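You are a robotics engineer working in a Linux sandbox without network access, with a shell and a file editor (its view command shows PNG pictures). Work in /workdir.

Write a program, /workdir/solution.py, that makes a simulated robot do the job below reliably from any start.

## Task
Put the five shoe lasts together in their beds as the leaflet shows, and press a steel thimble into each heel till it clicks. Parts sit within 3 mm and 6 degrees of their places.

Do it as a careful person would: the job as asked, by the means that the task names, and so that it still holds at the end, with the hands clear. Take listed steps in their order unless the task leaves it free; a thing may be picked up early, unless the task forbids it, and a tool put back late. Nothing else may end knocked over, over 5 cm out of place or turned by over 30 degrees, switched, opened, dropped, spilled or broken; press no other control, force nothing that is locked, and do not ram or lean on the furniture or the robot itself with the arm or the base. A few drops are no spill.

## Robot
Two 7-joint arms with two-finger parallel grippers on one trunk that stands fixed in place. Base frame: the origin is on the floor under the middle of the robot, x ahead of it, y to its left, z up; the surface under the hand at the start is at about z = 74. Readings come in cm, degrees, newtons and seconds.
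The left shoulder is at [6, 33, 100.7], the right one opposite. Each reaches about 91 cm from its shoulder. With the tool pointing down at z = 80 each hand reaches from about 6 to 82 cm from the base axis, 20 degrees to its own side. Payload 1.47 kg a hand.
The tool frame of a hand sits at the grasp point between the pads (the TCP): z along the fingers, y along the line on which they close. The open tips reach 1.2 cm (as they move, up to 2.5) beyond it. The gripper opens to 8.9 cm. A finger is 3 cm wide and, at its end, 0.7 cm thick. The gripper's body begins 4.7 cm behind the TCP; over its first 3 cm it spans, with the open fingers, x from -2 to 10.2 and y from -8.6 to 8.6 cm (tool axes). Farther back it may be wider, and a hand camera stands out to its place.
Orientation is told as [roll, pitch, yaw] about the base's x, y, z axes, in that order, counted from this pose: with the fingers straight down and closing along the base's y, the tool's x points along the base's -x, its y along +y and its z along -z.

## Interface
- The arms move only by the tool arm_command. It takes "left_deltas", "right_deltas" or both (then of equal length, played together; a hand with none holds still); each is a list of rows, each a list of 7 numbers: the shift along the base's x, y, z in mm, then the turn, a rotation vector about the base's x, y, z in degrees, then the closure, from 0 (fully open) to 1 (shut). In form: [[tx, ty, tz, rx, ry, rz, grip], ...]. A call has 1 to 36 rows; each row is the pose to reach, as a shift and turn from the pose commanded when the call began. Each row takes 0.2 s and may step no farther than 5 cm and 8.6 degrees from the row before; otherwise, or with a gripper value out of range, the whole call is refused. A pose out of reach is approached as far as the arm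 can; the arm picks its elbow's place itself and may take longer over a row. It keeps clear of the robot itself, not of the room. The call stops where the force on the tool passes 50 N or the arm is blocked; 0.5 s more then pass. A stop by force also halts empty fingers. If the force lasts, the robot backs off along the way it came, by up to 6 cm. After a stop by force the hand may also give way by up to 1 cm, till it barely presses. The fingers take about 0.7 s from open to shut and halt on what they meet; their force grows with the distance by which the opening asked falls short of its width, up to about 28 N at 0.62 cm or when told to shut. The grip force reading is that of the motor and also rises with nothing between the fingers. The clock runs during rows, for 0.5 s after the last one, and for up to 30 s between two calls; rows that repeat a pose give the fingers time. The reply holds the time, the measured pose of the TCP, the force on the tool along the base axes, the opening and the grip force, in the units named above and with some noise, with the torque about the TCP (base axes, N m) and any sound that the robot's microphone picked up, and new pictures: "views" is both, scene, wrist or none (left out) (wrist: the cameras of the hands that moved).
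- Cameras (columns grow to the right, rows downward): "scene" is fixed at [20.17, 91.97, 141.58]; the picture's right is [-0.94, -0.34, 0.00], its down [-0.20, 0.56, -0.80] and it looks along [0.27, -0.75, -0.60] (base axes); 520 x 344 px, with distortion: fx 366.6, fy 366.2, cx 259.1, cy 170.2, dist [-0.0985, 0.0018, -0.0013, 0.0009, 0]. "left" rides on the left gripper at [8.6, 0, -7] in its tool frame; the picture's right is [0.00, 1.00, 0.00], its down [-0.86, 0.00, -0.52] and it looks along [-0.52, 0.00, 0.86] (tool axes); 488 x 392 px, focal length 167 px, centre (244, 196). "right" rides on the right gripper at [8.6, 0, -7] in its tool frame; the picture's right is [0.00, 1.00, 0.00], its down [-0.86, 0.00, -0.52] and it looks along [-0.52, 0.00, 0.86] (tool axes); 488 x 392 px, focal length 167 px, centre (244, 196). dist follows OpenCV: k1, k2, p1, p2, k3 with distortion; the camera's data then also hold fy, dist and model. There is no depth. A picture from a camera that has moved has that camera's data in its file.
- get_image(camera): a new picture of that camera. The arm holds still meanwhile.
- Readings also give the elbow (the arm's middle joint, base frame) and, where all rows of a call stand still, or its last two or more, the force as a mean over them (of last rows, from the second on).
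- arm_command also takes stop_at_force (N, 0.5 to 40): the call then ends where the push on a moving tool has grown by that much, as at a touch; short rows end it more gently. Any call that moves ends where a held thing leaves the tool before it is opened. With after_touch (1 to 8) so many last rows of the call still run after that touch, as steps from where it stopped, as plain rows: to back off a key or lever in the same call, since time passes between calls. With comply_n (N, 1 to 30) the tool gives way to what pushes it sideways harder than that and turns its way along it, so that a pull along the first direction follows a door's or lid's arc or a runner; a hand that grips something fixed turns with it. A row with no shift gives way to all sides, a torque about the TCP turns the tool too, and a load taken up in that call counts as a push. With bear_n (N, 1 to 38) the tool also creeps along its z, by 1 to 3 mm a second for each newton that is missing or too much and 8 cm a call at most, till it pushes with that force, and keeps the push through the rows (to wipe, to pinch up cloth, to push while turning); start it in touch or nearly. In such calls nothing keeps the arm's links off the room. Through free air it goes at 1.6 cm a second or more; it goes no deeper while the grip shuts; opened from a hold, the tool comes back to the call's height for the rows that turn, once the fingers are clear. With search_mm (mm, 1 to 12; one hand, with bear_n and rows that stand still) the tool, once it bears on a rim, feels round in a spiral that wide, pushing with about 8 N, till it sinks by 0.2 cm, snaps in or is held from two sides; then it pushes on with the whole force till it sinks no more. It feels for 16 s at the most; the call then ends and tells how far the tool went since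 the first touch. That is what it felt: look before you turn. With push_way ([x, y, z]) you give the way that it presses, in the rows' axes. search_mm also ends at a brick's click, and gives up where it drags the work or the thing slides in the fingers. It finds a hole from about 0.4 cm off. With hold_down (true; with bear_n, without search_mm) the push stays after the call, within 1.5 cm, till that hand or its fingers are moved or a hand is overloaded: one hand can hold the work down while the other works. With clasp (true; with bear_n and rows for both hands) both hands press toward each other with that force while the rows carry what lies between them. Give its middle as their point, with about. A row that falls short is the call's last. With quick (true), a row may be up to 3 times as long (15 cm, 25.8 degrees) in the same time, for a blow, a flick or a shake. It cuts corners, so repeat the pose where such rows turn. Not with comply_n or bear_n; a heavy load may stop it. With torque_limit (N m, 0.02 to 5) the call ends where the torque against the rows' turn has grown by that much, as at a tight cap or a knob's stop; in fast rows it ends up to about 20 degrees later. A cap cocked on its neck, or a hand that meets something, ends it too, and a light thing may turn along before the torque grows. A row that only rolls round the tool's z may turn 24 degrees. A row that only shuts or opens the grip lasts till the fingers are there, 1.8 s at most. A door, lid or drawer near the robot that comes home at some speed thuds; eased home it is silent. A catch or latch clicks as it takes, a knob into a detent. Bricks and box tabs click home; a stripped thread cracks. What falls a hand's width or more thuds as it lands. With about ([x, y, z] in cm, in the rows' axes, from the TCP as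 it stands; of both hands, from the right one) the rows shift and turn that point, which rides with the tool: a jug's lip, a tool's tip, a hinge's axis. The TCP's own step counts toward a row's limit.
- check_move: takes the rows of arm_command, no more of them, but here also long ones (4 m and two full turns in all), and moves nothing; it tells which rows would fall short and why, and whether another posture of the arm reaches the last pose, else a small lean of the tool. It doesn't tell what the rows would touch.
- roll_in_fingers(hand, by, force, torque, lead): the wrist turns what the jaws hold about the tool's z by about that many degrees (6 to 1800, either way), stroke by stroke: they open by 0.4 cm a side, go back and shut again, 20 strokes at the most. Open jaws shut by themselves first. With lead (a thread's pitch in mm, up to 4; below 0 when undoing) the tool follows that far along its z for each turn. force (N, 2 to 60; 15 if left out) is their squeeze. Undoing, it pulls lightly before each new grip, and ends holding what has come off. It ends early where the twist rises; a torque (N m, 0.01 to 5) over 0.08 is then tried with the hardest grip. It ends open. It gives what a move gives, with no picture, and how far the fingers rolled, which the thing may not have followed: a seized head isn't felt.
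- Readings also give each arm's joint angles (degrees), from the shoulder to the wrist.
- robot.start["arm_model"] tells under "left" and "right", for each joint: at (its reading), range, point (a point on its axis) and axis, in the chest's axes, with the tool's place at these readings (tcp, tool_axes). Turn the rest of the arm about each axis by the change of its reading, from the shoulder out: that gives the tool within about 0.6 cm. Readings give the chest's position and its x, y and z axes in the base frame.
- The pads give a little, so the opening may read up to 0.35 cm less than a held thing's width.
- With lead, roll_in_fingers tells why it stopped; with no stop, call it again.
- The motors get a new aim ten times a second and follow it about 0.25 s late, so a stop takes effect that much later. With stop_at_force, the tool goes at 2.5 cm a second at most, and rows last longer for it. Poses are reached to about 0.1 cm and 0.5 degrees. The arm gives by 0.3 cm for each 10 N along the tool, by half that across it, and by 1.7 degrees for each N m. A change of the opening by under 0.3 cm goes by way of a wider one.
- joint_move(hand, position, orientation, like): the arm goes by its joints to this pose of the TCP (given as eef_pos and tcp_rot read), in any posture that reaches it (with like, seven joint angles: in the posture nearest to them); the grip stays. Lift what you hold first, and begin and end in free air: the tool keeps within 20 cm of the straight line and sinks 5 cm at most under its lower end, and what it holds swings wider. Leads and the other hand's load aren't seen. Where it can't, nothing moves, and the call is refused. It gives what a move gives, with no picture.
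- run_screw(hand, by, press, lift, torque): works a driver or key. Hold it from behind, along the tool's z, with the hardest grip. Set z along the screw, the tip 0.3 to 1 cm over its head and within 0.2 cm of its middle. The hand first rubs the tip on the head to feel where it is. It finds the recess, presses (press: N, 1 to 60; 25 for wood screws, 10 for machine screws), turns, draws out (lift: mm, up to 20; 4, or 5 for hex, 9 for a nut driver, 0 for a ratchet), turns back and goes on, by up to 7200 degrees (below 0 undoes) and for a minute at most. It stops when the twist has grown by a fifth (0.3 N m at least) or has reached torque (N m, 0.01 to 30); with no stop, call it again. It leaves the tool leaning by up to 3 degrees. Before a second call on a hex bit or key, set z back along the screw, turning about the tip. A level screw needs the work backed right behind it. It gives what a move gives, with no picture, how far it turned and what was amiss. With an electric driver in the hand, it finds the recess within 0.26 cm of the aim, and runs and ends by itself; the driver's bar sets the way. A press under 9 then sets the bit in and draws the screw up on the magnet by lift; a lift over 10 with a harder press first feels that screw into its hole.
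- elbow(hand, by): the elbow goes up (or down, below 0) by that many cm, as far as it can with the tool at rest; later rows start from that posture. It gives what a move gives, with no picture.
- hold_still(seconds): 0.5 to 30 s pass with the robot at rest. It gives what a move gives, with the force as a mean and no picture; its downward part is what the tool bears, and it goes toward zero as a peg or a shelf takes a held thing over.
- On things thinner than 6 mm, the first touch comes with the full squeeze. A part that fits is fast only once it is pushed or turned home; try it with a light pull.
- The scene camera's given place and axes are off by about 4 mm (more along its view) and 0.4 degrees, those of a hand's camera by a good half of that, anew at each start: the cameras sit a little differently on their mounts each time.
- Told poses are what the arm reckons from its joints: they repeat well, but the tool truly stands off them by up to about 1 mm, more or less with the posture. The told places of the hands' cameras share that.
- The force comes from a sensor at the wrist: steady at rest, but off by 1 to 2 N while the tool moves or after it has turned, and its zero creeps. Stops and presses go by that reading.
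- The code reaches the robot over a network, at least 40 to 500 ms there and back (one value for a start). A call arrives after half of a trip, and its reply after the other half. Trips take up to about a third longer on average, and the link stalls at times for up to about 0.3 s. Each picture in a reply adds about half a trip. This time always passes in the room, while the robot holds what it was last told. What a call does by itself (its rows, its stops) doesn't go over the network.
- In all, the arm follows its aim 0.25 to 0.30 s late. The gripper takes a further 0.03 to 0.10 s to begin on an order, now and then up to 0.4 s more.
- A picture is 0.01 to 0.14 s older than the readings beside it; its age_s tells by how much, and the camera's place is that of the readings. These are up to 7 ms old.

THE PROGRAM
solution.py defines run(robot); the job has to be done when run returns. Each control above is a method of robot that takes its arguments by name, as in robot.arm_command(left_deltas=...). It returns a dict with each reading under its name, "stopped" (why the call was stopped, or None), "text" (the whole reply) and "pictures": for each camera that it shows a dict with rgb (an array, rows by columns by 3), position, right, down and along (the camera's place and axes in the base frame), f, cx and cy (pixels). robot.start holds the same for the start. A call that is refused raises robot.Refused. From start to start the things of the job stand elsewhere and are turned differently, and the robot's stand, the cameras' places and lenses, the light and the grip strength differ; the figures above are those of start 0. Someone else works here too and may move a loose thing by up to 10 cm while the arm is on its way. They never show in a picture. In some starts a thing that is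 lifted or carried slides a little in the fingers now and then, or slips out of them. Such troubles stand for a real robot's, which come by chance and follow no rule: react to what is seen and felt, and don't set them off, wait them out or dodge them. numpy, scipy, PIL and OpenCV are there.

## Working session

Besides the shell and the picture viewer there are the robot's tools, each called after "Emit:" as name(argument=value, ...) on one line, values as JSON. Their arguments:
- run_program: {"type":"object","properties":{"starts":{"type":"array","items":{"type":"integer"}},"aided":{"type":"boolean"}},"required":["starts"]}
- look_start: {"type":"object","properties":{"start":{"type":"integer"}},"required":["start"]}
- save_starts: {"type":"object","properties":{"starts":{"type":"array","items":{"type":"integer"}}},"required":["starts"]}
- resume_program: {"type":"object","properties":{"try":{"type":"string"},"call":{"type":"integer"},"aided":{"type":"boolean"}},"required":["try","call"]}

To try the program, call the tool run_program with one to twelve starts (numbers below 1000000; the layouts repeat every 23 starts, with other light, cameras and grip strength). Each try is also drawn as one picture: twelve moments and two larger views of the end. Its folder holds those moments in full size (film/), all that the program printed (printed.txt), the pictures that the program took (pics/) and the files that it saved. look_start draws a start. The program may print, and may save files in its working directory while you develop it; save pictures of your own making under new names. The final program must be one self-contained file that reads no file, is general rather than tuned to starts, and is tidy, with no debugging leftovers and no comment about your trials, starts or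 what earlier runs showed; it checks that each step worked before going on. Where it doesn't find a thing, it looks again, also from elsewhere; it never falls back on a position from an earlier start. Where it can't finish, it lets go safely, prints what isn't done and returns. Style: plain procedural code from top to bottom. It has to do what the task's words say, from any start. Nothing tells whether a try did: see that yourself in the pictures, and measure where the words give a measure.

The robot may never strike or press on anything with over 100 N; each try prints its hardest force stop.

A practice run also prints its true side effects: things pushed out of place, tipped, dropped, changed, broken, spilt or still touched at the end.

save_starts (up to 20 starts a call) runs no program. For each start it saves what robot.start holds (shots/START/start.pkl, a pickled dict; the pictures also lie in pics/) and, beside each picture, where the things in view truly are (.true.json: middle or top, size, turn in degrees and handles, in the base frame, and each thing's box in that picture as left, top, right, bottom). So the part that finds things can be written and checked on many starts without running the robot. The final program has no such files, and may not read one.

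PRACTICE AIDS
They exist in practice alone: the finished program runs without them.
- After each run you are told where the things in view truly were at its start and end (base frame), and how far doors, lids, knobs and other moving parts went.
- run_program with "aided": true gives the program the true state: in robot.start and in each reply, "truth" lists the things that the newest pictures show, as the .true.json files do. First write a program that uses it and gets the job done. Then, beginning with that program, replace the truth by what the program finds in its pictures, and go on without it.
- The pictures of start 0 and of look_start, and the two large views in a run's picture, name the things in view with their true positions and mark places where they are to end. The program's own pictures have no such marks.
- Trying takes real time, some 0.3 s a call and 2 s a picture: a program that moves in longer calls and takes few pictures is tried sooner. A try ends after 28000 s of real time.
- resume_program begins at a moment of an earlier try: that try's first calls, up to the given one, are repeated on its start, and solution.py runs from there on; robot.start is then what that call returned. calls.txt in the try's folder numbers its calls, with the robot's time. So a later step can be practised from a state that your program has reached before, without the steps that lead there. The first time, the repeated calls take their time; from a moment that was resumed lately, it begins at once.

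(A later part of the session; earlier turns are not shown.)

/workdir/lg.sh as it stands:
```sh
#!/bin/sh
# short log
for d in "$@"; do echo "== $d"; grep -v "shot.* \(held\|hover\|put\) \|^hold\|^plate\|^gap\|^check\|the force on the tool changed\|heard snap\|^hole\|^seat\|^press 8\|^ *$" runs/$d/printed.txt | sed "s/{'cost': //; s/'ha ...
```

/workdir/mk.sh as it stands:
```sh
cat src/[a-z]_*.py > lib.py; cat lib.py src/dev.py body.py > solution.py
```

```bash
cd /workdir && ls runs | tail; ./lg.sh 019_start5 | tail -150
```

```text
012_start13
013_start0
013_start5
014_start5
015_start5
016_start5
017_start5
018_start5
019_start0
019_start5
== 019_start5
thimble 1.2346401 0.69 [0.69 0.55] [46.79  0.54 75.5 ] [0. 0. 1.]
thimble 1.1831642 0.6 [0.6  0.51] [83.39 15.16 75.5 ] [0. 0. 1.]
thimble 1.1524519 0.68 [0.68 0.56] [62.97 33.63 75.5 ] [0. 0. 1.]
thimble 1.1499203 0.74 [0.74 0.56] [46.93 20.28 75.5 ] [0. 0. 1.]
thimble 0.86138725 0.55 [0.47 0.55] [56.65 14.69 74.72] [ 0.97 -0.22  0.08]
plan orange forepart 0.52, 'left', 8.5, 5.3,  [ 0. -0. -1.] [-0.13 -0.99 -0.  ]
lead [0. 0. 0.] [ 0.11 -0.06  0.05] 0.09
plan green forepart 3.79, 'left', 8.36, 5.16,  [ 0.  0. -1.] [ 0.74 -0.67  0.  ]
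lead [0. 0. 0.] [ 0.06 -0.02  0.1 ] 0.12
plan yellow forepart 4.12, 'left', 8.22, 5.02,  [ 0.14  0.11 -0.98] [0.78 0.61 0.17]
lead [0. 0. 0.] [0.09 0.01 0.03] 0.09
plan red forepart 25.62, 'left', 7.94, 4.74,  [ 0.17 -0.05 -0.98] [ 0.95 -0.26  0.17]
staging 7.31 (array([56.  , 45.53, 74.  ]), array([0., 0., 1.]))
   [129] shot 49 staged red forepart est-true [0.06 0.03 0.01] yaw -89.8/-90 tilt 0.0/0 [56.0, 40.9, 76.7]
plan red forepart 6.84, 'left', 8.78, 5.58,  [ 0.   -0.34 -0.94] [ 0.   -0.94  0.34]
lead [0. 0. 0.] [ 0.06 -0.01  0.13] 0.07
plan blue forepart 8.04, 'left', 8.64, 5.44,  [ 0.12  0.12 -0.98] [0.7  0.69 0.17]
lead [0. 0. 0.] [ 0.08 -0.04  0.2 ] 0.17
plan orange heel 45.77, 'right', 7.55, 4.35, 'direct': 'False'} [ 0.44  0.23 -0.87] [0.77 0.4  0.5 ]
staging 6.9 (array([ 56.09, -22.92,  74.  ]), array([0., 0., 1.]))
   [188] shot 68 staged orange heel est-true [-0.08  0.03  0.  ] yaw 87.3/87 tilt 0.0/0 [56.1, -26.1, 76.8]
plan orange heel 1.64, 'right', 7.55, 4.35,  [ 0.01  0.17 -0.98] [0.05 0.98 0.17]
lead [0. 0. 0.] [-1.1   0.22 -0.65] -0.25
plan green heel 71.21, 'right', 7.43, 4.23, 'square': 'False', 'direct': 'False'} [ 0.69 -0.16 -0.71] [ 0.69 -0.16  0.71]
staging 25.0 (array([ 57.49, -28.57,  74.  ]), array([0., 0., 1.]))
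   [225] shot 80 staged green heel est-true [ 0.01 -0.04  0.01] yaw -59.6/-59 tilt 0.0/0 [56.1, -25.9, 76.8]
plan green heel 10.5, 'right', 7.43, 4.23,  [ 0.17 -0.3  -0.94] [-0.48  0.81 -0.34]
lead [0. 0. 0.] [ 0.01  0.06 -0.  ] -0.01
plan yellow heel 4.26, 'left', 7.32, 4.12,  [ 0.09 -0.15 -0.98] [ 0.5  -0.85  0.17]
lead [0. 0. 0.] [-0.29  0.05 -0.18] -0.03
plan red heel 0.0, 'right', 7.78, 4.58,  [ 0.  0. -1.] [ 0.82 -0.57  0.  ]
lead [0. 0. 0.] [0.05 0.04 0.02] 0.0
plan blue heel 4.07, 'right', 7.67, 4.47,  [-0.  0. -1.] [0.36 0.93 0.  ]
lead [0. 0. 0.] [-0.05 -0.06 -0.  ] -0.01
plan thimble 0.0, 'left', 4.8, 1.6,  [ 0.  0. -1.] [-0.71 -0.71  0.  ]
lead [0. 0. 0.] [-0.01  0.03 -1.1 ] -1.1
plan thimble 0.0, 'left', 4.8, 1.6,  [ 0.  0. -1.] [ 0.87 -0.5   0.  ]
lead [0. 0. 0.] [-0.01 -0.05 -1.07] -1.07
plan thimble 9.88, 'left', 4.8, 1.6,  [ 0.33 -0.09 -0.94] [ 0.91 -0.24  0.34]
lead [0. 0. 0.] [ 0.04  0.04 -1.09] -1.09
plan thimble 79.5, 'right', 4.6, 1.4, 'square': 'False', 'direct': 'False'} [ 0.71 -0.01 -0.71] [ 0.71 -0.01  0.71]
ends [0.58 0.57]
staging 49.46 (array([ 52.05, -13.5 ,  74.6 ]), array([0.  , 1.  , 0.08]))
REFUSED joint_move it found no way there; nothing moved
REFUSED joint_move it found no way there; nothing moved
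REFUSED joint_move it found no way there; nothing moved
ends [0.11 0.13]
thimble 0.7213651 0.4 [0.4  0.34] [ 70.34 -10.69  76.42] [1.   0.04 0.08]
plan thimble 0.0, 'left', 4.8, 1.6,  [ 0.  0. -1.] [ 0.97 -0.26  0.  ]
lead [0. 0. 0.] [ 0.03  0.03 -1.14] -1.14
plan thimble 126.91, 'right', 2.6, 1.4, 'square': 'False', 'direct': 'False'} [ 0.15  0.53 -0.84] [ 0.99 -0.06  0.15]
ends [0.41 0.41]
plan thimble 122.74, 'right', 2.6, 1.4, 'square': 'False', 'direct': 'False'} [ 0.14  0.53 -0.84] [ 0.99 -0.02  0.15]
ends [0.38 0.39]
plan thimble 118.73, 'right', 2.8, 1.6, 'square': 'False', 'direct': 'False'} [ 0.3   0.41 -0.86] [ 0.95 -0.05  0.31]
ends [0.36 0.38]
plan thimble 123.9, 'right', 2.6, 1.4, 'square': 'False', 'direct': 'False'} [ 0.14  0.53 -0.84] [ 0.99 -0.02  0.15]
ends [0.41 0.45]
plan thimble 128.23, 'right', 2.6, 1.4, 'square': 'False', 'direct': 'False'} [ 0.18  0.52 -0.84] [ 0.98 -0.1   0.15]
ends [0.48 0.43]
plan thimble 125.73, 'right', 2.6, 1.4, 'square': 'False', 'direct': 'False'} [ 0.19  0.52 -0.84] [ 0.98 -0.13  0.15]
ends [0.49 0.45]
plan thimble 121.63, 'right', 2.8, 1.6, 'square': 'False', 'direct': 'False'} [ 0.14  0.53 -0.84] [ 0.99 -0.02  0.15]
ends [0.52 0.52]
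plan thimble 117.52, 'right', 2.6, 1.4, 'square': 'False', 'direct': 'False'} [ 0.31  0.41 -0.86] [ 0.95 -0.06  0.31]
ends [0.49 0.5 ]
plan thimble 118.58, 'right', 4.8, 1.6, 'square': 'False', 'direct': 'False'} [ 0.33  0.39 -0.86] [ 0.94 -0.12  0.31]
ends [0.49 0.49]
plan thimble 116.93, 'right', 2.6, 1.4, 'square': 'False', 'direct': 'False'} [ 0.12  0.42 -0.9 ] [0.99 0.05 0.16]
ends [0.49 0.55]
plan thimble 118.93, 'right', 4.8, 1.6, 'square': 'False', 'direct': 'False'} [ 0.34  0.38 -0.86] [ 0.94 -0.14  0.31]
ends [0.51 0.48]
PICK FAILED None
thimble 0.6095291 0.43 [0.43 0.42] [ 72.85 -10.73  76.42] [ 0.99 -0.08  0.08]
plan thimble 120.74, 'right', 2.8, 1.6, 'square': 'False', 'direct': 'False'} [-0.05  0.43 -0.9 ] [ 0.96 -0.22 -0.16]
ends [0.33 0.52]
plan thimble 124.71, 'right', 2.6, 1.4, 'square': 'False', 'direct': 'False'} [ 0.49  0.47 -0.73] [-0.87  0.25 -0.42]
ends [0.28 0.43]
Not done: no thimble has clicked into the red heel
{'joint_move': (108, 223), 'arm_command': (246, 539), 'get_image': (173, 179)}
RESULT ['no thimble has clicked into the red heel'] [1, 1, 1, 1, 2, 1, 2, 2, 1, 1, 1, 1, 1, 1, 14]
```

```bash
cd /workdir && cat off.py show.py rep.py t6.py; ls runs/019_start5 runs/019_start5/film
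```

```text
"""offline helpers"""
import pickle,numpy as np,cv2,os,time
os.system('sh mk.sh')
from lib import *
from mont import mont
np.set_printoptions(precision=2,suppress=True,linewidth=200)
class Fake:
    def __init__(s,st): s.start=st
def load_run(d):
    s=int(d.split('start')[-1])%23
    job=new_job(Fake(pickle.load(open(f'shots/{s}/start.pkl','rb'))))
    job.update(pickle.load(open(f'runs/{d}/job.pkl','rb')))
    views=[]
    for n,S in enumerate(pickle.load(open(f'runs/{d}/shots.pkl','rb'))):
        job['readings'][S['hand']+'_finger_gap']=S['gap']
        v=make_view(job,S['hand'],S['picture']);v.update(tag=S['tag'],truth=S['truth'],n=n,call=S['call'],name=S.get('name'),pose=S.get('pose'));views.append(v)
    return job,views
def truths(views):
    T={}
    for v in views:
        for t in v['truth'] or []: T[t['name'],tuple(np.round(t['centre']))]=t
    return list(T.values())
def u8(im): return np.clip(im,0,255).astype(np.uint8)
RUNS=['007_start%d'%s for s in (0,3,5,16,21,11)]
def true_pose(thing,t):
    P=turn((t['yaw']+90)*Z);pts=thing['points'];c=(pts.min(0)+pts.max(0))/2
    p=np.array(t['centre'])-apply(P,c);p[2]=t['foot_top_z'][0]
    return shift(p)@P
def draw(v,things,scale=3,im=None):
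    im=cv2.resize(u8(v['image']) if im is None else im,None,fx=scale,fy=scale,interpolation=cv2.INTER_CUBIC)
    for th,pose in things:
        for p in contour(v,th,pose)[1]:
            if abs(p).max()<2000: cv2.circle(im,tuple(np.round((p+.5)*scale-.5).astype(int)),0 if scale<3 else 1,(255,0,255),-1)
    return im
from off import *
import sys
ims=[];cols=int(os.environ.get('C',4));sc=int(os.environ.get('S',2))
for a in sys.argv[1:]:
    if 'start' in a: job,V=load_run(a);continue
    v=V[int(a)];th=[t for t in job['things'] if t['name']==v['name']][:1]
    im=draw(v,[(t,v['pose']) for t in th],sc)
    if not os.environ.get('FULL'): im=im[20*sc:300*sc,124*sc:364*sc].copy()
    cv2.putText(im,'%s %s'%(a,v['tag']),(4,16),0,.55,(255,0,255),2);ims.append(im)
mont(ims,cols,'v/a.png')
def rep(f,a,b):
    p=f if f.startswith('/') else '/workdir/src/'+f
    s=open(p).read();assert s.count(a)==1,(s.count(a),a);open(p,'w').write(s.replace(a,b))

def cut(f,a,b,new=''):
    s=open('/workdir/src/'+f).read();i=s.index(a);j=s.index(b,i) if b else len(s)
    open('/workdir/src/'+f,'w').write(s[:i]+new+s[j:])
from off import *
from truth import things
import sys
def true_job(s):
    job=new_job(Fake(pickle.load(open(f'shots/{s}/start.pkl','rb'))));T=things(s);N={t['name'].replace(' last',''):t for t in T}
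    V=[make_view(job,h,job['robot'].start['pictures'][h]) for h in HANDS]
    p=place_of(find_plate(V));job['plate']=shift((round((p[0]-47.6)/5)*5+47.6,round((p[1]-3)/5)*5+3,BED_FLOOR))
    L=[t for t in T if t['name']=='leaflet' and t['centre'][1]<40]
    job['leaflet']=shift((*L[0]['centre'][:2],74))@turn((L[0]['yaw']+90)*Z)@shift(-9.35*X) if L else job['plate']@shift((24,0,-1.2))
    for th in job['things']:
        if th['name'] in N: th['pose']=true_pose(th,N[th['name']])
    b=N['thimble block'];job['clutter']=[solid(shift(b['centre'])@turn(b['yaw']*Z),box_corners((-12.5,-2,-.8),(12.5,2,.8)))]
    for x,hx,hy in((4.5,4.8,1.9),(-5.4,2.1,3.1),(-12.8,2.5,2.5)): job['clutter'].append(solid(job['plate']@shift((x,56,-1.2)),box_corners((-hx,-hy,0),(hx,hy,3.2))))
    for t in T:
        if 'steel' in t['name']:
            th=new_thing('thimble');th['pose']=resting_pose(job,th,RESTS['thimble'][int(t['tilt']>5)],{0:186,5:-12,16:193}.get(s,0),np.array(t['centre']));job['things'].append(th)
    return job
if __name__=='__main__':
  for s in map(int,sys.argv[1:]) if sys.argv[1:] else range(23):
    job=true_job(s);t0=time.time();out=[]
    for n,i in enumerate([2,1,0,4,3,7,6,5,9,8]+list(range(10,len(job['things'])))):
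        th=job['things'][i]
        if th['kind']=='thimble': goals=np.concatenate([hole_pose(h)@shift(-.8*Z)@turn(np.outer(range(0,360,15),Z)) for h in job['things'][5:10]])
        else: goals=bed_pose(job,th['size'])[None]
        if th['pose'] is not None:
            p=plan_pick(job,th,goals)
            if p is None: out.append('%s NONE %s'%(th['name'],place_of(th['pose'])))
            elif p['cost']>22: out.append('%s %s c%.0f t%.0f roll%.0f %s%s'%(th['name'],p['hand'][0],p['cost'],angle_between(p['pose'][:3,2],-Z),np.degrees(np.arcsin(p['pose'][2,1])),'D' if p['direct'] else 'STAGE','' if p['square'] else ' skew'))
        th['pose']=None if th['kind']=='thimble' else goals[0]
    print(s,place_of(job['plate'])[:2],round(time.time()-t0),'; '.join(out),flush=True)
runs/019_start5:
calls.txt
film
film.png
job.pkl
pics
printed.txt
shots.pkl
solution.py

runs/019_start5/film:
00_0s.png
01_41s.png
02_66s.png
03_123s.png
04_180s.png
05_229s.png
06_326s.png
07_407s.png
08_562s.png
09_776s.png
10_865s.png
11_1003s.png
```

```bash
cd /workdir && grep -n -A40 "plan thimble {'cost': 79.5" runs/019_start5/printed.txt | cut -c1-220
```

```text
265:plan thimble {'cost': 79.5, 'hand': 'right', 'opening': 4.6, 'width': 1.4, 'square': 'False', 'direct': 'False'} [ 0.71 -0.01 -0.71] [ 0.71 -0.01  0.71]
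266-ends [0.58 0.57]
267-check thimble 0.58 [0.09 0.04 0.  ]
268-   [384] shot 127 hover thimble est-true [0.02 0.09 0.01] yaw -15.4/168 tilt 85.4/85 [56.6, 14.6, 74.7]
269-gap 1.15 1.15
270-hold 0.35 [0.03 0.   0.03] [-0.  0.  0.] 1.15
271-   [389] shot 129 held thimble est-true [ 0.01  0.1  -0.05] yaw -15.2/179 tilt 85.5/86 [56.6, 14.6, 77.2]
272-staging 49.46 (array([ 52.05, -13.5 ,  74.6 ]), array([0.  , 1.  , 0.08]))
273-REFUSED joint_move it found no way there; nothing moved
274-REFUSED joint_move it found no way there; nothing moved
275-REFUSED joint_move it found no way there; nothing moved
276-  [398] stop: [[55.9, 14.7, 77.01]] in row 36 (right hand): the force on the tool changed by as much as was asked; the
277-ends [0.11 0.13]
278-check thimble 0.13 [0.47 2.85 0.  ]
279-thimble 0.7213651 0.4 [0.4  0.34] [ 70.34 -10.69  76.42] [1.   0.04 0.08]
280-plan thimble {'cost': 0.0, 'hand': 'left', 'opening': 4.8, 'width': 1.6, 'square': 'True', 'direct': 'True'} [ 0.  0. -1.] [ 0.97 -0.26  0.  ]
281-check thimble 0.77 [-0.01 -0.02  0.  ]
282-   [412] shot 134 hover thimble est-true [-0.02  0.01  0.  ] yaw 0.0/-18 tilt 0.0/0 [46.8, 0.5, 75.4]
283-gap 1.57 1.57
284-hold 0.78 [-0.03  0.   -0.03] [-0. -0.  0.] 1.57
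285-   [417] shot 136 held thimble est-true [-0.03 -0.03  0.01] yaw 0.1/-18 tilt 0.1/0 [46.8, 0.5, 77.9]
286-hold 0.68 [0.03 0.   0.03] [-0. -0.  0.] 1.57
287-   [420] shot 137 held thimble est-true [-0.    0.07 -0.09] yaw -120.3/-138 tilt 0.1/0 [63.8, 0.5, 85.7]
288-hole [ 0.02 -0.04  0.  ] 24
289-hold 0.71 [-0.01 -0.   -0.01] [0. 0. 0.] 1.57
290-   [422] shot 138 held thimble est-true [-0.04  0.1  -0.04] yaw -120.3/-138 tilt 0.4/1 [63.8, 0.5, 82.9]
291-hold 0.64 [0.01 0.   0.01] [-0.  0.  0.] 1.57
292-   [425] shot 139 held thimble est-true [-0.09  0.11 -0.04] yaw -120.3/-138 tilt 0.1/0 [63.9, 0.4, 81.1]
293-lead [0. 0. 0.] [ 0.03  0.03 -1.14] -1.14
294-  [431] heard snap
295-press 8 [ 0.13 -0.02  0.41] [-0.4, 0.6, 8.2]
296-plan thimble {'cost': 126.91, 'hand': 'right', 'opening': 2.6, 'width': 1.4, 'square': 'False', 'direct': 'False'} [ 0.15  0.53 -0.84] [ 0.99 -0.06  0.15]
297-ends [0.41 0.41]
298-check thimble 0.41 [-0.65 -0.16  0.  ]
299-   [436] shot 140 hover thimble est-true [  5.79 -11.3   -3.29] yaw 4.2/-128 tilt 85.4/0 [63.8, 0.5, 79.7]
300-plan thimble {'cost': 122.74, 'hand': 'right', 'opening': 2.6, 'width': 1.4, 'square': 'False', 'direct': 'False'} [ 0.14  0.53 -0.84] [ 0.99 -0.02  0.15]
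301-ends [0.38 0.39]
302-check thimble 0.39 [3.38 0.3  0.  ]
303-   [439] shot 141 hover thimble est-true [  6.39 -11.24  -3.29] yaw -174.3/-128 tilt 85.4/0 [63.8, 0.5, 79.7]
304-plan thimble {'cost': 118.73, 'hand': 'right', 'opening': 2.8, 'width': 1.6, 'square': 'False', 'direct': 'False'} [ 0.3   0.41 -0.86] [ 0.95 -0.05  0.31]
305-ends [0.36 0.38]
```

View /workdir/runs/019_start5/film.png

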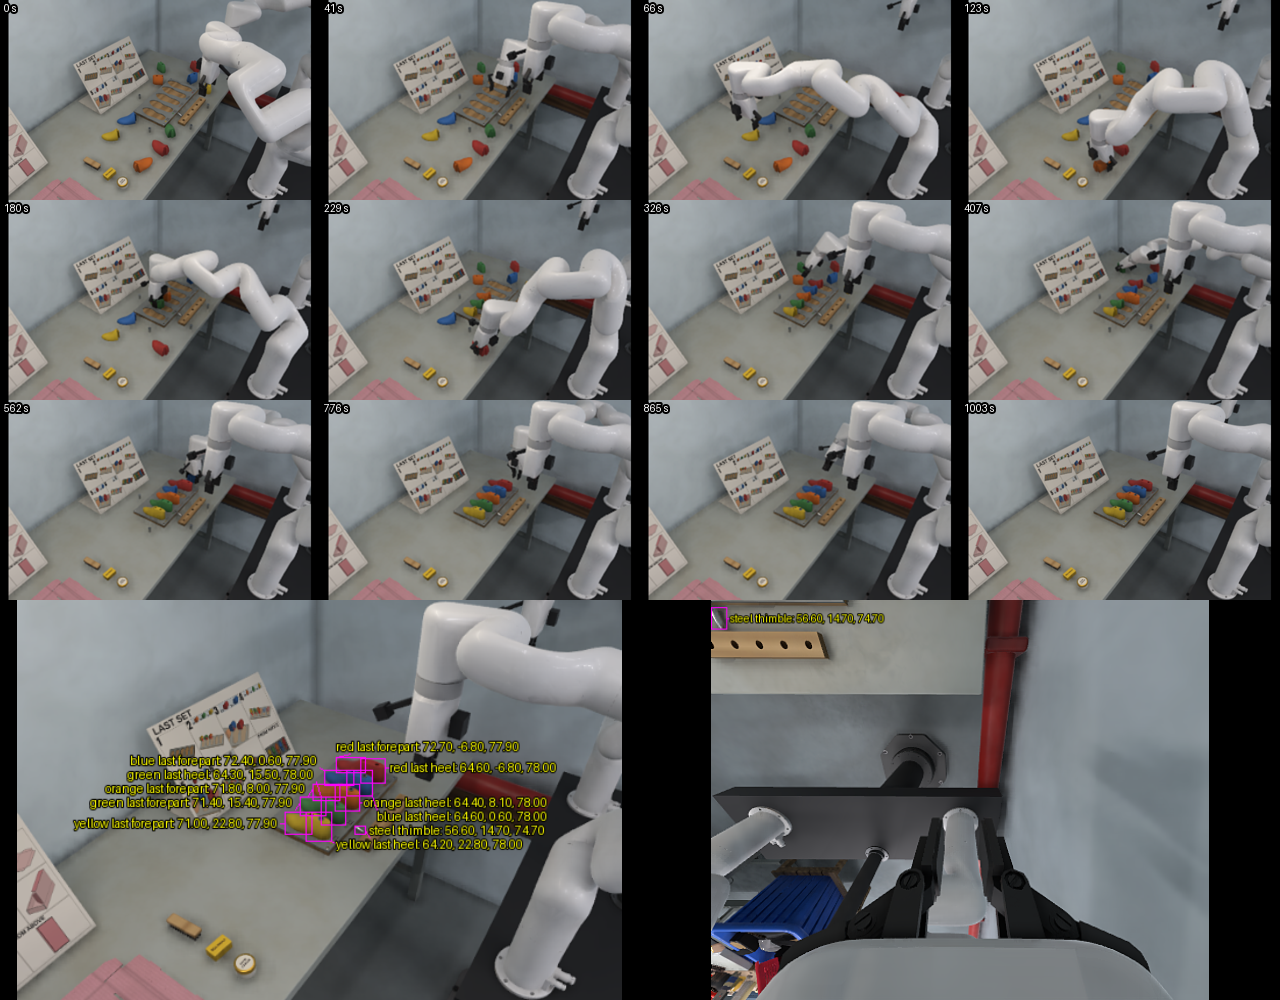

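```bash
cd /workdir && grep -n -B8 -A6 "lead .*-1.1   0.22" runs/019_start5/printed.txt | cut -c1-200; grep -n -A75 "plan red heel" runs/019_start0/printed.txt | head -120 | cut -c1-200
```

```text
124-   [197] shot 71 held orange heel est-true [-0.07  0.06 -0.06] yaw 87.2/87 tilt 0.4/0 [56.1, -26.1, 79.3]
125-hold 0.82 [ 0.01  0.   -0.01] [ 0.   -0.05 -0.05] 4.35
126-   [201] shot 72 held orange heel est-true [0.04 0.02 0.01] yaw 0.3/0 tilt 0.2/0 [64.3, 8.1, 85.0]
127-plate [ 0.01 -0.01 -0.  ] 63
128-hold 0.78 [-0.01  0.    0.  ] [-0.04  0.02 -0.05] 4.35
129-   [203] shot 73 held orange heel est-true [-0.04  0.07  0.04] yaw 0.3/0 tilt 0.1/0 [64.2, 8.1, 84.0]
130-hold 0.7 [-0.76 -0.09  0.16] [ 1.41 -7.78 -1.03] 4.35
131-   [205] shot 74 held orange heel est-true [-0.7   0.13 -0.23] yaw 1.7/0 tilt 8.0/0 [64.4, 8.1, 78.0]
132:lead [0. 0. 0.] [-1.1   0.22 -0.65] -0.25
133-plate [-0.   -0.02  0.01] 55
134-seat orange heel 1 0.95 [ 0.08 -0.01  0.  ] [ 0.   -0.   -0.68]
135-   [208] shot 75 put orange heel est-true [0.02 0.06 0.  ] yaw -0.6/0 tilt 0.0/0 [64.4, 8.1, 78.0]
136-plan green heel {'cost': 71.21, 'hand': 'right', 'opening': 7.43, 'width': 4.23, 'square': 'False', 'direct': 'False'} [ 0.69 -0.16 -0.71] [ 0.69 -0.16  0.71]
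137-check green heel 0.98 [0.06 0.   0.  ]
138-   [211] shot 76 hover green heel est-true [0.01 0.04 0.  ] yaw -24.9/-25 tilt 0.0/0 [89.3, -17.1, 76.8]
160:plan red heel {'cost': 6.43, 'hand': 'right', 'opening': 7.78, 'width': 4.58, 'square': 'True', 'direct': 'True'} [-0.17  0.02 -0.98] [ 0.98 -0.11 -0.17]
161-check red heel 0.85 [-0.02 -0.01  0.01]
162-   [241] shot 90 hover red heel est-true [-0.01 -0.11  0.02] yaw 173.4/173 tilt 0.0/0 [53.8, -24.2, 76.8]
163-gap 4.6 4.6
164-hold 0.96 [ 0.08 -0.02 -0.06] [0.4  1.21 0.53] 4.6
165-   [246] shot 92 held red heel est-true [ 0.02 -0.06  0.13] yaw 173.0/173 tilt 1.1/0 [53.9, -24.2, 79.2]
166-hold 0.74 [0.05 0.02 0.01] [-0.39 -0.72 -0.55] 4.6
167-   [249] shot 93 held red heel est-true [-0.09 -0.03  0.  ] yaw 0.8/1 tilt 0.6/1 [54.7, -11.6, 84.9]
168-plate [ 0. -0.  0.] 31
169-hold 0.75 [ 0. -0. -0.] [-0.05 -0.02  0.05] 4.6
170-   [251] shot 94 held red heel est-true [-0.03  0.01  0.02] yaw -0.7/-1 tilt 0.2/1 [54.6, -11.5, 84.0]
171-  [252] stop: [[55.19, -11.6, 82.2]] in row 19 (right hand): the force on the tool changed by as much as was asked; the
172-hold 0.86 [-0.02 -0.   -0.01] [0.08 0.37 0.15] 4.6
173-   [253] shot 95 held red heel est-true [-0.05 -0.01  0.04] yaw -0.8/-1 tilt 0.4/1 [54.8, -11.5, 81.7]
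174-lead [0. 0. 0.] [-0.12  0.01  3.71] 3.73
175-hold 0.73 [0.02 0.   0.01] [ 0.03 -0.32  0.02] 4.6
176-   [256] shot 96 held red heel est-true [-0.07 -0.01  0.  ] yaw -0.9/-1 tilt 0.3/1 [54.7, -11.5, 84.0]
177-  [257] stop: [[55.19, -11.61, 80.4]] in row 25 (right hand): the force on the tool changed by as much as was asked; the
178-hold 0.87 [-0.03  0.   -0.02] [0.09 0.69 0.06] 4.6
179-   [258] shot 97 held red heel est-true [-0.05  0.07  0.05] yaw -0.8/-1 tilt 0.9/1 [54.8, -11.6, 79.9]
180-lead [0. 0. 0.] [-0.15 -0.01  1.9 ] 1.94
181-  [260] stop: [[55.53, -11.63, 78.73]] in row 35 (right hand): the force on the tool changed by as much as was asked; the
182-hold 0.97 [0.06 0.02 0.07] [0.71 0.07 0.57] 4.55
183-   [261] shot 98 held red heel est-true [-0.05 -0.02 -0.01] yaw -2.0/-2 tilt 0.9/2 [55.1, -11.5, 78.2]
184-lead [0.2 0.  0. ] [ 0.17 -0.09  0.16] 0.18
185-plate [0.01 0.02 0.  ] 21
186-seat red heel 1 0.91 [0.48 0.19 0.  ] [-0.   0.  -1.6]
187-   shot 99 put red heel lost
188-seat blue forepart 3 0.84 [ 0.02  0.06 -0.15] [-0.15 -0.35  0.36]
189-seat red forepart 3 0.85 [ 0.68 -0.13  0.27] [-1.24 -1.84 -1.24]
190-   shot 102 found red forepart lost
191-   shot 102 found red heel lost
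192-   shot 118 found red forepart lost
193-   shot 118 found red heel lost
194-seat blue forepart 3 0.92 [ 0.04  0.04 -0.16] [-0.48 -0.3   0.36]
195-seat orange heel 3 0.99 [ 0.02  0.02 -0.05] [-0.26  1.12  1.7 ]
196-   shot 121 found red forepart lost
197-   shot 121 found red heel lost
198-   shot 124 found red forepart lost
199-   shot 124 found red heel lost
200-seat blue forepart 3 0.79 [ 0.02 -0.01  0.02] [0.06 0.71 0.99]
201-   [328] shot 127 found red forepart est-true [0.14 0.07 0.17] yaw -4.3/-2 tilt 0.0/4 [63.2, -11.9, 78.2]
202-   [328] shot 127 found red heel est-true [-0.1  -0.24 -0.15] yaw 166.3/-2 tilt 65.0/2 [55.1, -11.5, 78.1]
203-plan red forepart {'cost': 10.5, 'hand': 'right', 'opening': 6.78, 'width': 5.58, 'square': 'True', 'direct': 'True'} [-0.17  0.01 -0.98] [ 0.98 -0.07 -0.17]
204-check red forepart 0.88 [ 0.05 -0.31 -0.  ]
205-   [331] shot 128 hover red forepart est-true [ 0.2  -0.05  0.17] yaw -1.9/-2 tilt 0.0/4 [63.2, -11.9, 78.2]
206-gap 5.61 5.61
207-hold 0.81 [-0.01 -0.08  0.14] [-1.1   3.31  0.18] 5.61
208-   [336] shot 130 held red forepart est-true [ 0.07 -0.03  0.05] yaw -1.7/-2 tilt 3.4/4 [63.3, -11.8, 80.7]
209-ROUTE 0.16 [ 62.78 -11.91  81.3 ] [ 62.1  -11.93  85.47]
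210-hold 0.74 [ 0.01 -0.    0.06] [ 0.04 -0.06  0.16] 5.61
211-   [339] shot 131 held red forepart est-true [ 0.1  -0.05 -0.05] yaw 0.0/0 tilt 0.4/0 [62.5, -11.7, 84.7]
212-plate [-0.01 -0.01  0.  ] 16
213-  [340] stop: [[62.0, -11.9, 83.94]] in row 2 (right hand): the force on the tool changed by as much as was asked; the 
214-hold 0.71 [ 0.01  0.01 -0.06] [ 0.28 -2.72 -0.06] 5.57
215-   [341] shot 132 held red forepart est-true [ 0.04 -0.04  0.04] yaw 0.1/1 tilt 3.0/2 [62.6, -11.8, 83.4]
216-  [342] stop: [[62.09, -11.89, 81.96]] in row 2 (right hand): the force on the tool changed by as much as was asked; the 
217-hold 0.64 [ 0.24 -0.05  0.05] [-10.57 -35.03  -2.52] 5.48
218-   [343] shot 133 held red forepart est-true [ 0.   -0.04  0.08] yaw 2.8/9 tilt 37.8/38 [63.3, -11.5, 80.5]
219-  [344] stop: [[61.95, -11.92, 81.75]] in row 5 (right hand): the force on the tool changed by as much as was asked; the 
220-hold 0.64 [-0.01  0.    0.09] [-0.27 -3.16 -0.42] 5.48
221-   [345] shot 134 held red forepart est-true [-0.02 -0.02  0.09] yaw 3.3/8 tilt 32.9/34 [63.4, -11.5, 80.3]
222-  [346] stop: [[62.06, -11.88, 81.66]] in row 4 (right hand): the force on the tool changed by as much as was asked; the 
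223-hold 0.64 [-0.01 -0.   -0.01] [-0.3   1.04 -0.25] 5.48
224-   [347] shot 135 held red forepart est-true [-0.01  0.    0.06] yaw 3.3/8 tilt 31.9/33 [63.5, -11.5, 80.3]
225-lead [0. 0. 0.] [ 0.14 -0.35  5.19] 3.11
226-  [349] stop: [[61.84, -12.03, 81.74]] in row 5 (right hand): the force on the tool changed by as much as was asked; the 
227-hold 0.62 [0.11 0.03 0.11] [ 0.36 -8.61  0.6 ] 5.48
228-   [350] shot 136 held red forepart est-true [ 0.08 -0.06 -0.  ] yaw 3.6/7 tilt 33.3/33 [63.5, -11.6, 80.3]
229-  [351] stop: [[61.78, -11.97, 81.69]] in row 4 (right hand): the force on the tool changed by as much as was asked; the 
230-hold 0.58 [0.06 0.01 0.08] [-0.29 -4.67 -0.16] 5.48
231-   [352] shot 137 held red forepart est-true [ 0.1  -0.06 -0.05] yaw 4.1/7 tilt 33.6/32 [63.6, -11.5, 80.3]
232-  [353] stop: [[60.95, -12.26, 80.06]] in row 8 (right hand): the force on the tool changed by as much as was asked; the 
233-hold 0.74 [0.19 0.05 0.35] [ -0.02 -15.01  -0.83] 5.43
234-   [354] shot 138 held red forepart est-true [ 0.32 -0.08 -0.17] yaw 5.2/4 tilt 21.0/17 [63.6, -11.8, 79.3]
235-  [355] stop: [[61.0, -12.22, 79.91]] in row 5 (right hand): the force on the tool changed by as much as was asked; the 
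--
810:plan red heel {'cost': 17.66, 'hand': 'left', 'opening': 6.58, 'width': 4.58, 'square': 'True', 'direct': 'True'} [ 0.62 -0.04 -0.79] [-0.78  0.14 -0.61]
811-check red heel 0.36 [-0.26 -0.21 -0.  ]
812-seat blue forepart 3 0.86 [-0.07  0.1  -0.12] [-0.44 -0.61  0.33]
813-seat red forepart 3 0.82 [-0.06 -0.04  0.01] [-0.19  0.96  0.49]
814-   [852] shot 340 found red heel est-true [-0.01 -0.08  0.01] yaw 0.1/0 tilt 0.9/0 [54.5, -11.7, 78.0]
815-plan blue heel {'cost': 4.04, 'hand': 'right', 'opening': 7.67, 'width': 4.47, 'square': 'True', 'direct': 'True'} [-0. -0. -1.] [ 0.15 -0.99  0.  ]
816-check blue heel 0.94 [0.02 0.01 0.  ]
817-   [856] shot 341 hover blue heel est-true [ 0.02 -0.06  0.02] yaw -81.1/-81 tilt 0.0/0 [67.4, -21.8, 76.8]
818-gap 4.49 4.49
819-hold 0.94 [ 0.03  0.03 -0.02] [-0.27 -0.18  0.82] 4.49
820-   [861] shot 343 held blue heel est-true [ 0.1  -0.08  0.02] yaw -81.8/-82 tilt 0.4/0 [67.3, -21.8, 79.3]
821-hold 0.84 [-0.05  0.    0.03] [-0.04  0.54 -0.03] 4.49
822-   [865] shot 344 held blue heel est-true [0.04 0.03 0.02] yaw 0.2/0 tilt 0.4/0 [54.4, -4.4, 85.0]
823-plate [-0.01 -0.    0.  ] 5
824-hold 0.82 [ 0. -0. -0.] [ 0.04 -0.08  0.03] 4.49
825-   [867] shot 345 held blue heel est-true [-0.02  0.01  0.07] yaw 1.2/1 tilt 0.1/0 [54.2, -4.4, 83.9]
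826-  [868] stop: [[55.17, -4.37, 78.23]] in row 35 (right hand): the force on the tool changed by as much as was asked; the
827-hold 0.88 [-0.54 -0.01  0.22] [-0.16 -1.66 -1.8 ] 4.49
828-   [869] shot 346 held blue heel est-true [-0.48 -0.02 -0.18] yaw 3.0/1 tilt 1.8/0 [54.4, -4.3, 78.0]
829-lead [0. 0. 0.] [-0.59  0.19 -0.26] -0.16
830-plate [0. 0. 0.] 0
831-seat blue heel 1 0.84 [-0.04 -0.02  0.  ] [ 0.   -0.    0.67]
832-   [872] shot 347 put blue heel est-true [ 0.05 -0.02  0.  ] yaw 0.8/1 tilt 0.0/0 [54.4, -4.3, 78.0]
833-plan thimble {'cost': 0.0, 'hand': 'left', 'opening': 4.8, 'width': 1.6, 'square': 'True', 'direct': 'True'} [ 0.  0. -1.] [-0.71 -0.71  0.  ]
834-check thimble 0.71 [0.05 0.04 0.  ]
835-   [876] shot 348 hover thimble est-true [0.07 0.06 0.  ] yaw 0.0/-115 tilt 0.0/0 [39.2, 32.2, 75.4]
836-gap 1.56 1.56
837-hold 0.66 [ 0.01 -0.    0.01] [-0. -0.  0.] 1.56
838-   [881] shot 350 held thimble est-true [ 0.03 -0.02 -0.01] yaw 0.1/-115 tilt 0.1/1 [39.2, 32.3, 77.9]
839-hold 0.56 [0.03 0.   0.03] [ 0. -0. -0.] 1.56
840-   [883] shot 351 held thimble est-true [ 0.04 -0.04 -0.03] yaw -179.1/65 tilt 0.2/1 [53.8, 17.6, 85.8]
841-hole [-0.01 -0.03  0.  ] 24
842-hold 0.6 [-0.02  0.   -0.02] [-0. -0.  0.] 1.56
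843-   [885] shot 352 held thimble est-true [-0.02 -0.05 -0.03] yaw -179.1/65 tilt 0.2/1 [53.8, 17.6, 82.8]
844-hold 0.54 [0. 0. 0.] [ 0. -0.  0.] 1.56
845-   [887] shot 353 held thimble est-true [ 0.04 -0.09  0.05] yaw -179.1/65 tilt 0.2/1 [53.8, 17.7, 81.1]
846-lead [0. 0. 0.] [-0.02 -0.04 -1.06] -1.06
847-  [893] heard snap
848-press 8 [ 0.01 -0.05  0.38] [-3.5, 1.2, 8.1]
849-plan thimble {'cost': 0.0, 'hand': 'left', 'opening': 4.8, 'width': 1.6, 'square': 'True', 'direct': 'True'} [ 0.  0. -1.] [-0.26 -0.97  0.  ]
850-check thimble 0.76 [0.01 0.   0.  ]
851-   [897] shot 354 hover thimble est-true [-0.01 -0.01  0.  ] yaw 0.0/85 tilt 0.0/0 [40.2, 26.3, 75.4]
852-gap 1.56 1.56
```

```bash
cd /workdir && sed -n 245,263p runs/019_start0/calls.txt | cut -c1-250; sed -n 380,400p runs/019_start5/calls.txt | cut -c1-330; cp solution.py solution_last_full.py
cat > solution.py <<'EOF'
import numpy as np
def run(robot):
    def send(steps,**k):
        r=robot.arm_command(right_deltas=[[float(x*10) for x in s]+[0,0,0,1.0] for s in steps],**k)
        print(r['right_eef_pos'],r['right_tcp_rot'],r['right_contact_force'],r['right_ft_torque'],(r['stopped'] or '')[:60]);return r
    def truth():
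        r=robot.get_image(camera='right')
        for t in r['truth']:
            if 'red' in t['name']: print('    ',t['name'],t['centre'],t['yaw'],t['tilt'])
    truth()
    send(np.zeros((3,3)))
    send(np.r_[np.linspace((0,0,0),(0,0,-.9),7)[1:],np.linspace((0,0,-.9),(.2,0,-1.5),7)[1:],[(.2,0,-1.5)]*3],stop_at_force=4.5);truth()
    for i in range(9):
        send(np.r_[np.linspace((0,0,0),(0.005,0,-.5),4)[1:],[(.005,0,-.5)]*3],stop_at_force=10)
        if i%2==0: truth()
EOF
```

```text
245 382.3 s arm_command
246 382.4 s get_image
247 386.6 s joint_move
248 387.6 s joint_move
249 387.7 s get_image
250 389.3 s arm_command
251 389.4 s get_image
252 393.9 s arm_command
253 394.1 s get_image
254 395.8 s arm_command
255 397.1 s arm_command
256 397.2 s get_image
257 403.0 s arm_command
258 403.1 s get_image
259 405.5 s arm_command
260 413.1 s arm_command
261 413.2 s get_image
262 414.3 s arm_command
263 416.4 s arm_command
380 723.8 s arm_command
381 725.6 s arm_command
382 728.1 s joint_move
383 731.4 s joint_move
384 731.8 s get_image
385 736.2 s arm_command
386 736.6 s get_image
387 738.4 s arm_command
388 740.6 s arm_command
389 741.0 s get_image
390 747.2 s joint_move
391 750.1 s arm_command
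392 753.1 s arm_command
393 754.4 s joint_move
394 757.2 s arm_command
395 767.4 s arm_command
396 768.8 s arm_command
397 771.1 s arm_command
398 771.5 s get_image
399 774.3 s joint_move
400 775.8 s arm_command
```

Emit:
resume_program(try="019_start0", call=251, aided=true)

```text
start 0: the program ran to its end; ended at 412 s after 18 calls; force stops 0; side effects: last heel25 is still touched; picture: runs/020_start0/film.png
truly, at the start (base frame, cm): yellow last forepart middle [74.2, 13.6, 76.7], turned -166.0 degrees; yellow last heel middle [64.8, -33.2, 76.8], turned 83.0 degrees; green last forepart middle [41.8, 48.5, 76.7], turned -148.0 degrees; green last heel middle [44.4, -25.2, 76.8], turned 121.0 degrees; orange last forepart middle [64.1, 49.5, 76.7], turned 71.0 degrees; orange last heel middle [80.5, -32.3, 76.8], turned 159.0 degrees; blue last forepart middle [57.4, 27.6, 76.7], turned -168.0 degrees; blue last heel middle [67.4, -21.8, 76.8], turned -171.0 degrees; red last forepart middle [60.2, 38.5, 76.7], turned -79.0 degrees; red last heel middle [53.8, -24.2, 76.8], turned 83.0 degrees; steel thimble middle [38.8, -1.5, 74.7], turned 96.0 degrees; steel thimble middle [39.2, 32.2, 75.4], turned 155.0 degrees; steel thimble middle [37.4, -6.0, 75.4], turned -29.0 degrees; steel thimble middle [40.2, 26.3, 75.4], turned -5.0 degrees; steel thimble middle [42.1, 15.9, 75.4], turned 168.0 degrees; thimble block middle [43.7, -2.5, 74.8], turned -88.0 degrees
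truly, at the end (base frame, cm): yellow last forepart middle [61.0, 17.8, 77.9], turned -88.0 degrees; yellow last heel middle [54.2, 17.7, 78.0], turned -89.0 degrees; green last forepart middle [61.3, 10.4, 77.9], turned -90.0 degrees; green last heel middle [54.2, 10.4, 78.0], turned -90.0 degrees; orange last forepart middle [61.8, 3.0, 77.9], turned -90.0 degrees; orange last heel middle [54.4, 3.1, 78.0], turned -90.0 degrees; blue last forepart middle [62.2, -4.4, 77.9], turned -89.0 degrees; blue last heel middle [67.4, -21.8, 76.8], turned -171.0 degrees; red last forepart middle [62.9, -11.7, 77.9], turned -91.0 degrees; red last heel middle [54.8, -11.5, 78.0], turned -91.0 degrees; steel thimble middle [38.8, -1.5, 74.7], turned 96.0 degrees; steel thimble middle [39.2, 32.2, 75.4], turned 155.0 degrees; steel thimble middle [37.4, -6.0, 75.4], turned -29.0 degrees; steel thimble middle [40.2, 26.3, 75.4], turned -5.0 degrees; steel thimble middle [42.1, 15.9, 75.4], turned 168.0 degrees; thimble block middle [43.7, -2.5, 74.8], turned -88.0 degrees
     red last forepart [62.6, -11.8, 77.9] -90.0 0
     red last heel [54.6, -11.5, 84.0] -91.0 1
[55.06, -11.58, 84.49] [-0.2, -10.7, -0.9] [0.0, 0.0, -1.1] [0.01, -0.01, 0.0] 
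[55.21, -11.62, 83.04] [-0.2, -10.6, -0.8] [-2.4, 0.4, -0.9] [-0.01, 0.03, 0.02] 
     red last forepart [62.9, -11.7, 78.0] -91.0 0
     red last heel [54.8, -11.5, 82.6] -91.0 1
[55.22, -11.57, 82.54] [-0.2, -10.5, -0.8] [-3.6, 0.4, -0.5] [0.0, 0.1, 0.03] 
     red last forepart [62.9, -11.7, 77.9] -91.0 0
     red last heel [54.8, -11.5, 82.0] -91.0 1
[55.17, -11.56, 82.01] [-0.2, -10.5, -0.8] [-4.0, 0.3, -0.3] [0.0, 0.1, 0.03] 
[55.19, -11.61, 81.53] [-0.2, -10.5, -0.8] [-3.3, 0.4, -0.5] [0.02, 0.11, 0.04] 
     red last forepart [62.9, -11.7, 77.9] -91.0 0
     red last heel [54.8, -11.5, 81.0] -91.0 1
[55.2, -11.59, 81.12] [-0.2, -10.5, -0.8] [-4.1, 0.4, -0.3] [0.0, 0.06, 0.03] 
[55.2, -11.57, 80.58] [-0.2, -10.5, -0.8] [-3.9, 0.2, -0.1] [0.02, 0.11, 0.03] 
     red last forepart [62.9, -11.7, 77.9] -91.0 0
     red last heel [54.8, -11.5, 80.1] -91.0 0
[55.2, -11.57, 80.1] [-0.2, -10.5, -0.7] [-3.6, 0.6, -0.2] [0.0, 0.11, 0.04] 
[55.19, -11.58, 79.59] [-0.2, -10.5, -0.7] [-4.0, 0.6, -0.1] [-0.01, 0.11, 0.03] 
     red last forepart [62.9, -11.7, 77.9] -91.0 0
     red last heel [54.8, -11.5, 79.1] -91.0 0
[55.19, -11.58, 79.08] [-0.2, -10.5, -0.7] [-4.0, 0.4, -0.1] [0.01, 0.09, 0.03] 
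[55.21, -11.58, 78.52] [-0.2, -10.5, -0.7] [-3.7, 0.4, -0.5] [0.02, 0.08, 0.05] 
     red last forepart [62.9, -11.7, 77.9] -91.0 0
     red last heel [54.8, -11.5, 78.0] -91.0 0
```

```bash
cd /workdir && for r in 019_start0 019_start5 012_start10 012_start13; do echo $r; grep -h "^seat.* 1 \| put " runs/$r/printed.txt | head -20 | cut -c1-150; done; C=3 S=3 python show.py 019_start0 93 94 95 88 346 344
```

```text
019_start0
seat orange forepart 1 0.99 [ 0.03 -0.01  0.  ] [-0.   -0.   -0.05]
   [89] shot 35 put orange forepart est-true [-0.07 -0.03 -0.  ] yaw 0.1/0 tilt 0.0/0 [61.8, 3.0, 77.9]
seat green forepart 1 0.85 [-0.07  0.    0.  ] [-0.    0.    0.24]
   [120] shot 46 put green forepart est-true [-0.05 -0.01 -0.  ] yaw 0.4/0 tilt 0.0/0 [61.2, 10.4, 77.9]
seat yellow forepart 1 0.87 [ 0.02 -0.01  0.  ] [-0.    0.    1.14]
   [137] shot 53 put yellow forepart est-true [-0.04 -0.02 -0.  ] yaw 1.3/1 tilt 0.0/0 [60.8, 17.8, 77.9]
seat red forepart 1 0.71 [0.22 0.04 0.  ] [-0.    0.   -1.19]
   [156] shot 60 put red forepart est-true [ 0.27 -0.1  -0.  ] yaw -1.0/0 tilt 0.0/0 [62.6, -11.7, 77.9]
seat blue forepart 1 0.97 [-0.01 -0.04  0.01] [-0.   -0.    0.54]
   [177] shot 68 put blue forepart est-true [-0.03 -0.05  0.  ] yaw 0.7/1 tilt 0.0/0 [62.2, -4.4, 77.9]
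seat orange heel 1 0.95 [0.04 0.04 0.  ] [-0.    0.   -0.12]
   [197] shot 75 put orange heel est-true [-0.01  0.03  0.  ] yaw 0.0/0 tilt 0.0/0 [54.4, 3.1, 78.0]
seat green heel 1 0.95 [ 0.04 -0.08  0.01] [-0.    0.   -1.19]
   [218] shot 82 put green heel est-true [0.04 0.01 0.01] yaw -1.0/0 tilt 0.0/0 [54.2, 10.4, 78.0]
seat yellow heel 1 1.0 [ 0.14 -0.16  0.01] [0.   0.   0.55]
   [238] shot 89 put yellow heel est-true [-0.    0.03  0.01] yaw 0.7/1 tilt 0.0/0 [54.2, 17.7, 78.0]
seat red heel 1 0.91 [0.48 0.19 0.  ] [-0.   0.  -1.6]
   shot 99 put red heel lost
seat red forepart 1 0.93 [ 0.07 -0.01  0.  ] [ 0.    0.   -0.46]
   [841] shot 336 put red forepart est-true [ 0.13 -0.03 -0.  ] yaw -0.3/0 tilt 0.0/0 [62.6, -11.8, 77.9]
019_start5
seat orange forepart 1 0.92 [-0.02 -0.03  0.01] [ 0.   -0.   -0.17]
   [74] shot 30 put orange forepart est-true [-0.03  0.01  0.  ] yaw -0.1/0 tilt 0.0/0 [71.7, 8.0, 77.9]
seat green forepart 1 0.83 [-0.08 -0.    0.01] [ 0.   -0.    0.71]
   [94] shot 37 put green forepart est-true [-0.07  0.06 -0.  ] yaw 0.8/1 tilt 0.0/0 [71.2, 15.4, 77.9]
seat yellow forepart 1 0.89 [-0.03 -0.02  0.01] [ 0.   -0.    0.32]
   [114] shot 44 put yellow forepart est-true [-0.1   0.03  0.  ] yaw 0.4/0 tilt 0.0/0 [70.8, 22.8, 77.9]
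seat red forepart 1 0.84 [ 0.02 -0.02  0.01] [-0.   -0.   -0.01]
   [150] shot 56 put red forepart est-true [-0.05  0.03  0.  ] yaw 0.1/0 tilt 0.0/0 [72.7, -6.8, 77.9]
seat blue forepart 1 0.96 [0.09 0.   0.  ] [-0.   -0.    0.61]
   [170] shot 63 put blue forepart est-true [ 0.04  0.06 -0.  ] yaw 0.7/1 tilt 0.0/0 [72.2, 0.6, 77.9]
seat orange heel 1 0.95 [ 0.08 -0.01  0.  ] [ 0.   -0.   -0.68]
   [208] shot 75 put orange heel est-true [0.02 0.06 0.  ] yaw -0.6/0 tilt 0.0/0 [64.4, 8.1, 78.0]
seat green heel 1 0.95 [ 0.11 -0.06  0.01] [-0.    0.   -1.52]
   [245] shot 87 put green heel est-true [0.   0.   0.01] yaw -1.4/1 tilt 0.0/0 [64.3, 15.5, 78.0]
seat yellow heel 1 0.96 [ 0.09 -0.11  0.  ] [ 0.    0.   -0.37]
   [266] shot 94 put yellow heel est-true [0.05 0.05 0.  ] yaw -0.3/1 tilt 0.0/0 [64.1, 22.8, 78.0]
seat red heel 1 0.91 [-0.   -0.05  0.  ] [ 0.   -0.    0.75]
   [288] shot 101 put red heel est-true [0.   0.12 0.  ] yaw 0.9/1 tilt 0.0/0 [64.6, -6.8, 78.0]
seat blue heel 1 0.9 [ 0.11 -0.05  0.  ] [-0.   -0.   -0.49]
   [307] shot 108 put blue heel est-true [-0.02  0.12  0.  ] yaw -0.4/0 tilt 0.0/0 [64.6, 0.6, 78.0]
012_start10
   [78] shot 33 put orange forepart est-true [ 0.05 -0.07 -0.  ] yaw 0.1/0 tilt 0.0/0 [61.7, 3.0, 77.9]
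   [98] shot 41 put green forepart est-true [-0.01 -0.06 -0.  ] yaw 0.3/1 tilt 0.0/0 [61.2, 10.4, 77.9]
   [117] shot 49 put yellow forepart est-true [ 0.03 -0.07  0.  ] yaw 0.3/0 tilt 0.0/0 [60.7, 17.8, 77.9]
   [137] shot 57 put red forepart est-true [ 0.09 -0.08  0.01] yaw -0.2/0 tilt 0.0/0 [62.7, -11.8, 77.9]
   [171] shot 71 put blue forepart est-true [-0.03 -0.04 -0.  ] yaw 0.5/1 tilt 0.0/0 [62.2, -4.4, 77.9]
   [209] shot 86 put orange heel est-true [ 0.   -0.07  0.  ] yaw -0.1/0 tilt 0.0/0 [54.4, 3.2, 78.0]
   [228] shot 93 put green heel est-true [0.01 0.   0.  ] yaw -0.0/1 tilt 0.0/0 [54.2, 10.5, 78.0]
   [252] shot 103 put yellow heel est-true [ 0.03 -0.06 -0.  ] yaw -0.4/0 tilt 0.0/0 [54.0, 17.9, 78.0]
   [288] shot 117 put red heel est-true [0.04 0.02 0.  ] yaw -0.4/0 tilt 0.0/0 [54.7, -11.8, 78.0]
   [313] shot 127 put blue heel est-true [ 0.01 -0.06 -0.  ] yaw 0.8/1 tilt 0.0/0 [54.5, -4.4, 78.0]
012_start13
   [74] shot 31 put orange forepart est-true [-0.05 -0.1   0.  ] yaw -0.1/0 tilt 0.0/0 [61.8, -2.0, 77.9]
   [94] shot 39 put green forepart est-true [ 0.01 -0.11 -0.  ] yaw -0.4/0 tilt 0.0/0 [61.2, 5.4, 77.9]
   [112] shot 46 put yellow forepart est-true [ 0.   -0.09 -0.  ] yaw -0.6/-1 tilt 0.0/0 [60.9, 12.8, 77.9]
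   [132] shot 54 put red forepart est-true [-0.16 -0.05  0.  ] yaw 0.3/0 tilt 0.0/0 [62.8, -16.8, 77.9]
   [166] shot 66 put blue forepart est-true [-0.01 -0.09 -0.  ] yaw 0.4/0 tilt 0.0/0 [62.2, -9.4, 77.9]
   [188] shot 74 put orange heel est-true [ 0.04 -0.01  0.  ] yaw 0.0/0 tilt 0.0/0 [54.4, -1.9, 78.0]
   [209] shot 82 put green heel est-true [ 0.03 -0.01  0.  ] yaw -1.0/-1 tilt 0.0/0 [54.3, 5.5, 78.0]
   [236] shot 93 put yellow heel est-true [-0.  -0.1  0. ] yaw -0.7/-1 tilt 0.0/0 [54.2, 13.0, 78.0]
   [261] shot 103 put red heel est-true [ 0.04 -0.05  0.  ] yaw 0.1/0 tilt 0.0/0 [54.7, -16.7, 78.0]
   [285] shot 113 put blue heel est-true [ 0.08 -0.08  0.  ] yaw -0.4/0 tilt 0.0/0 [54.5, -9.3, 78.0]
```

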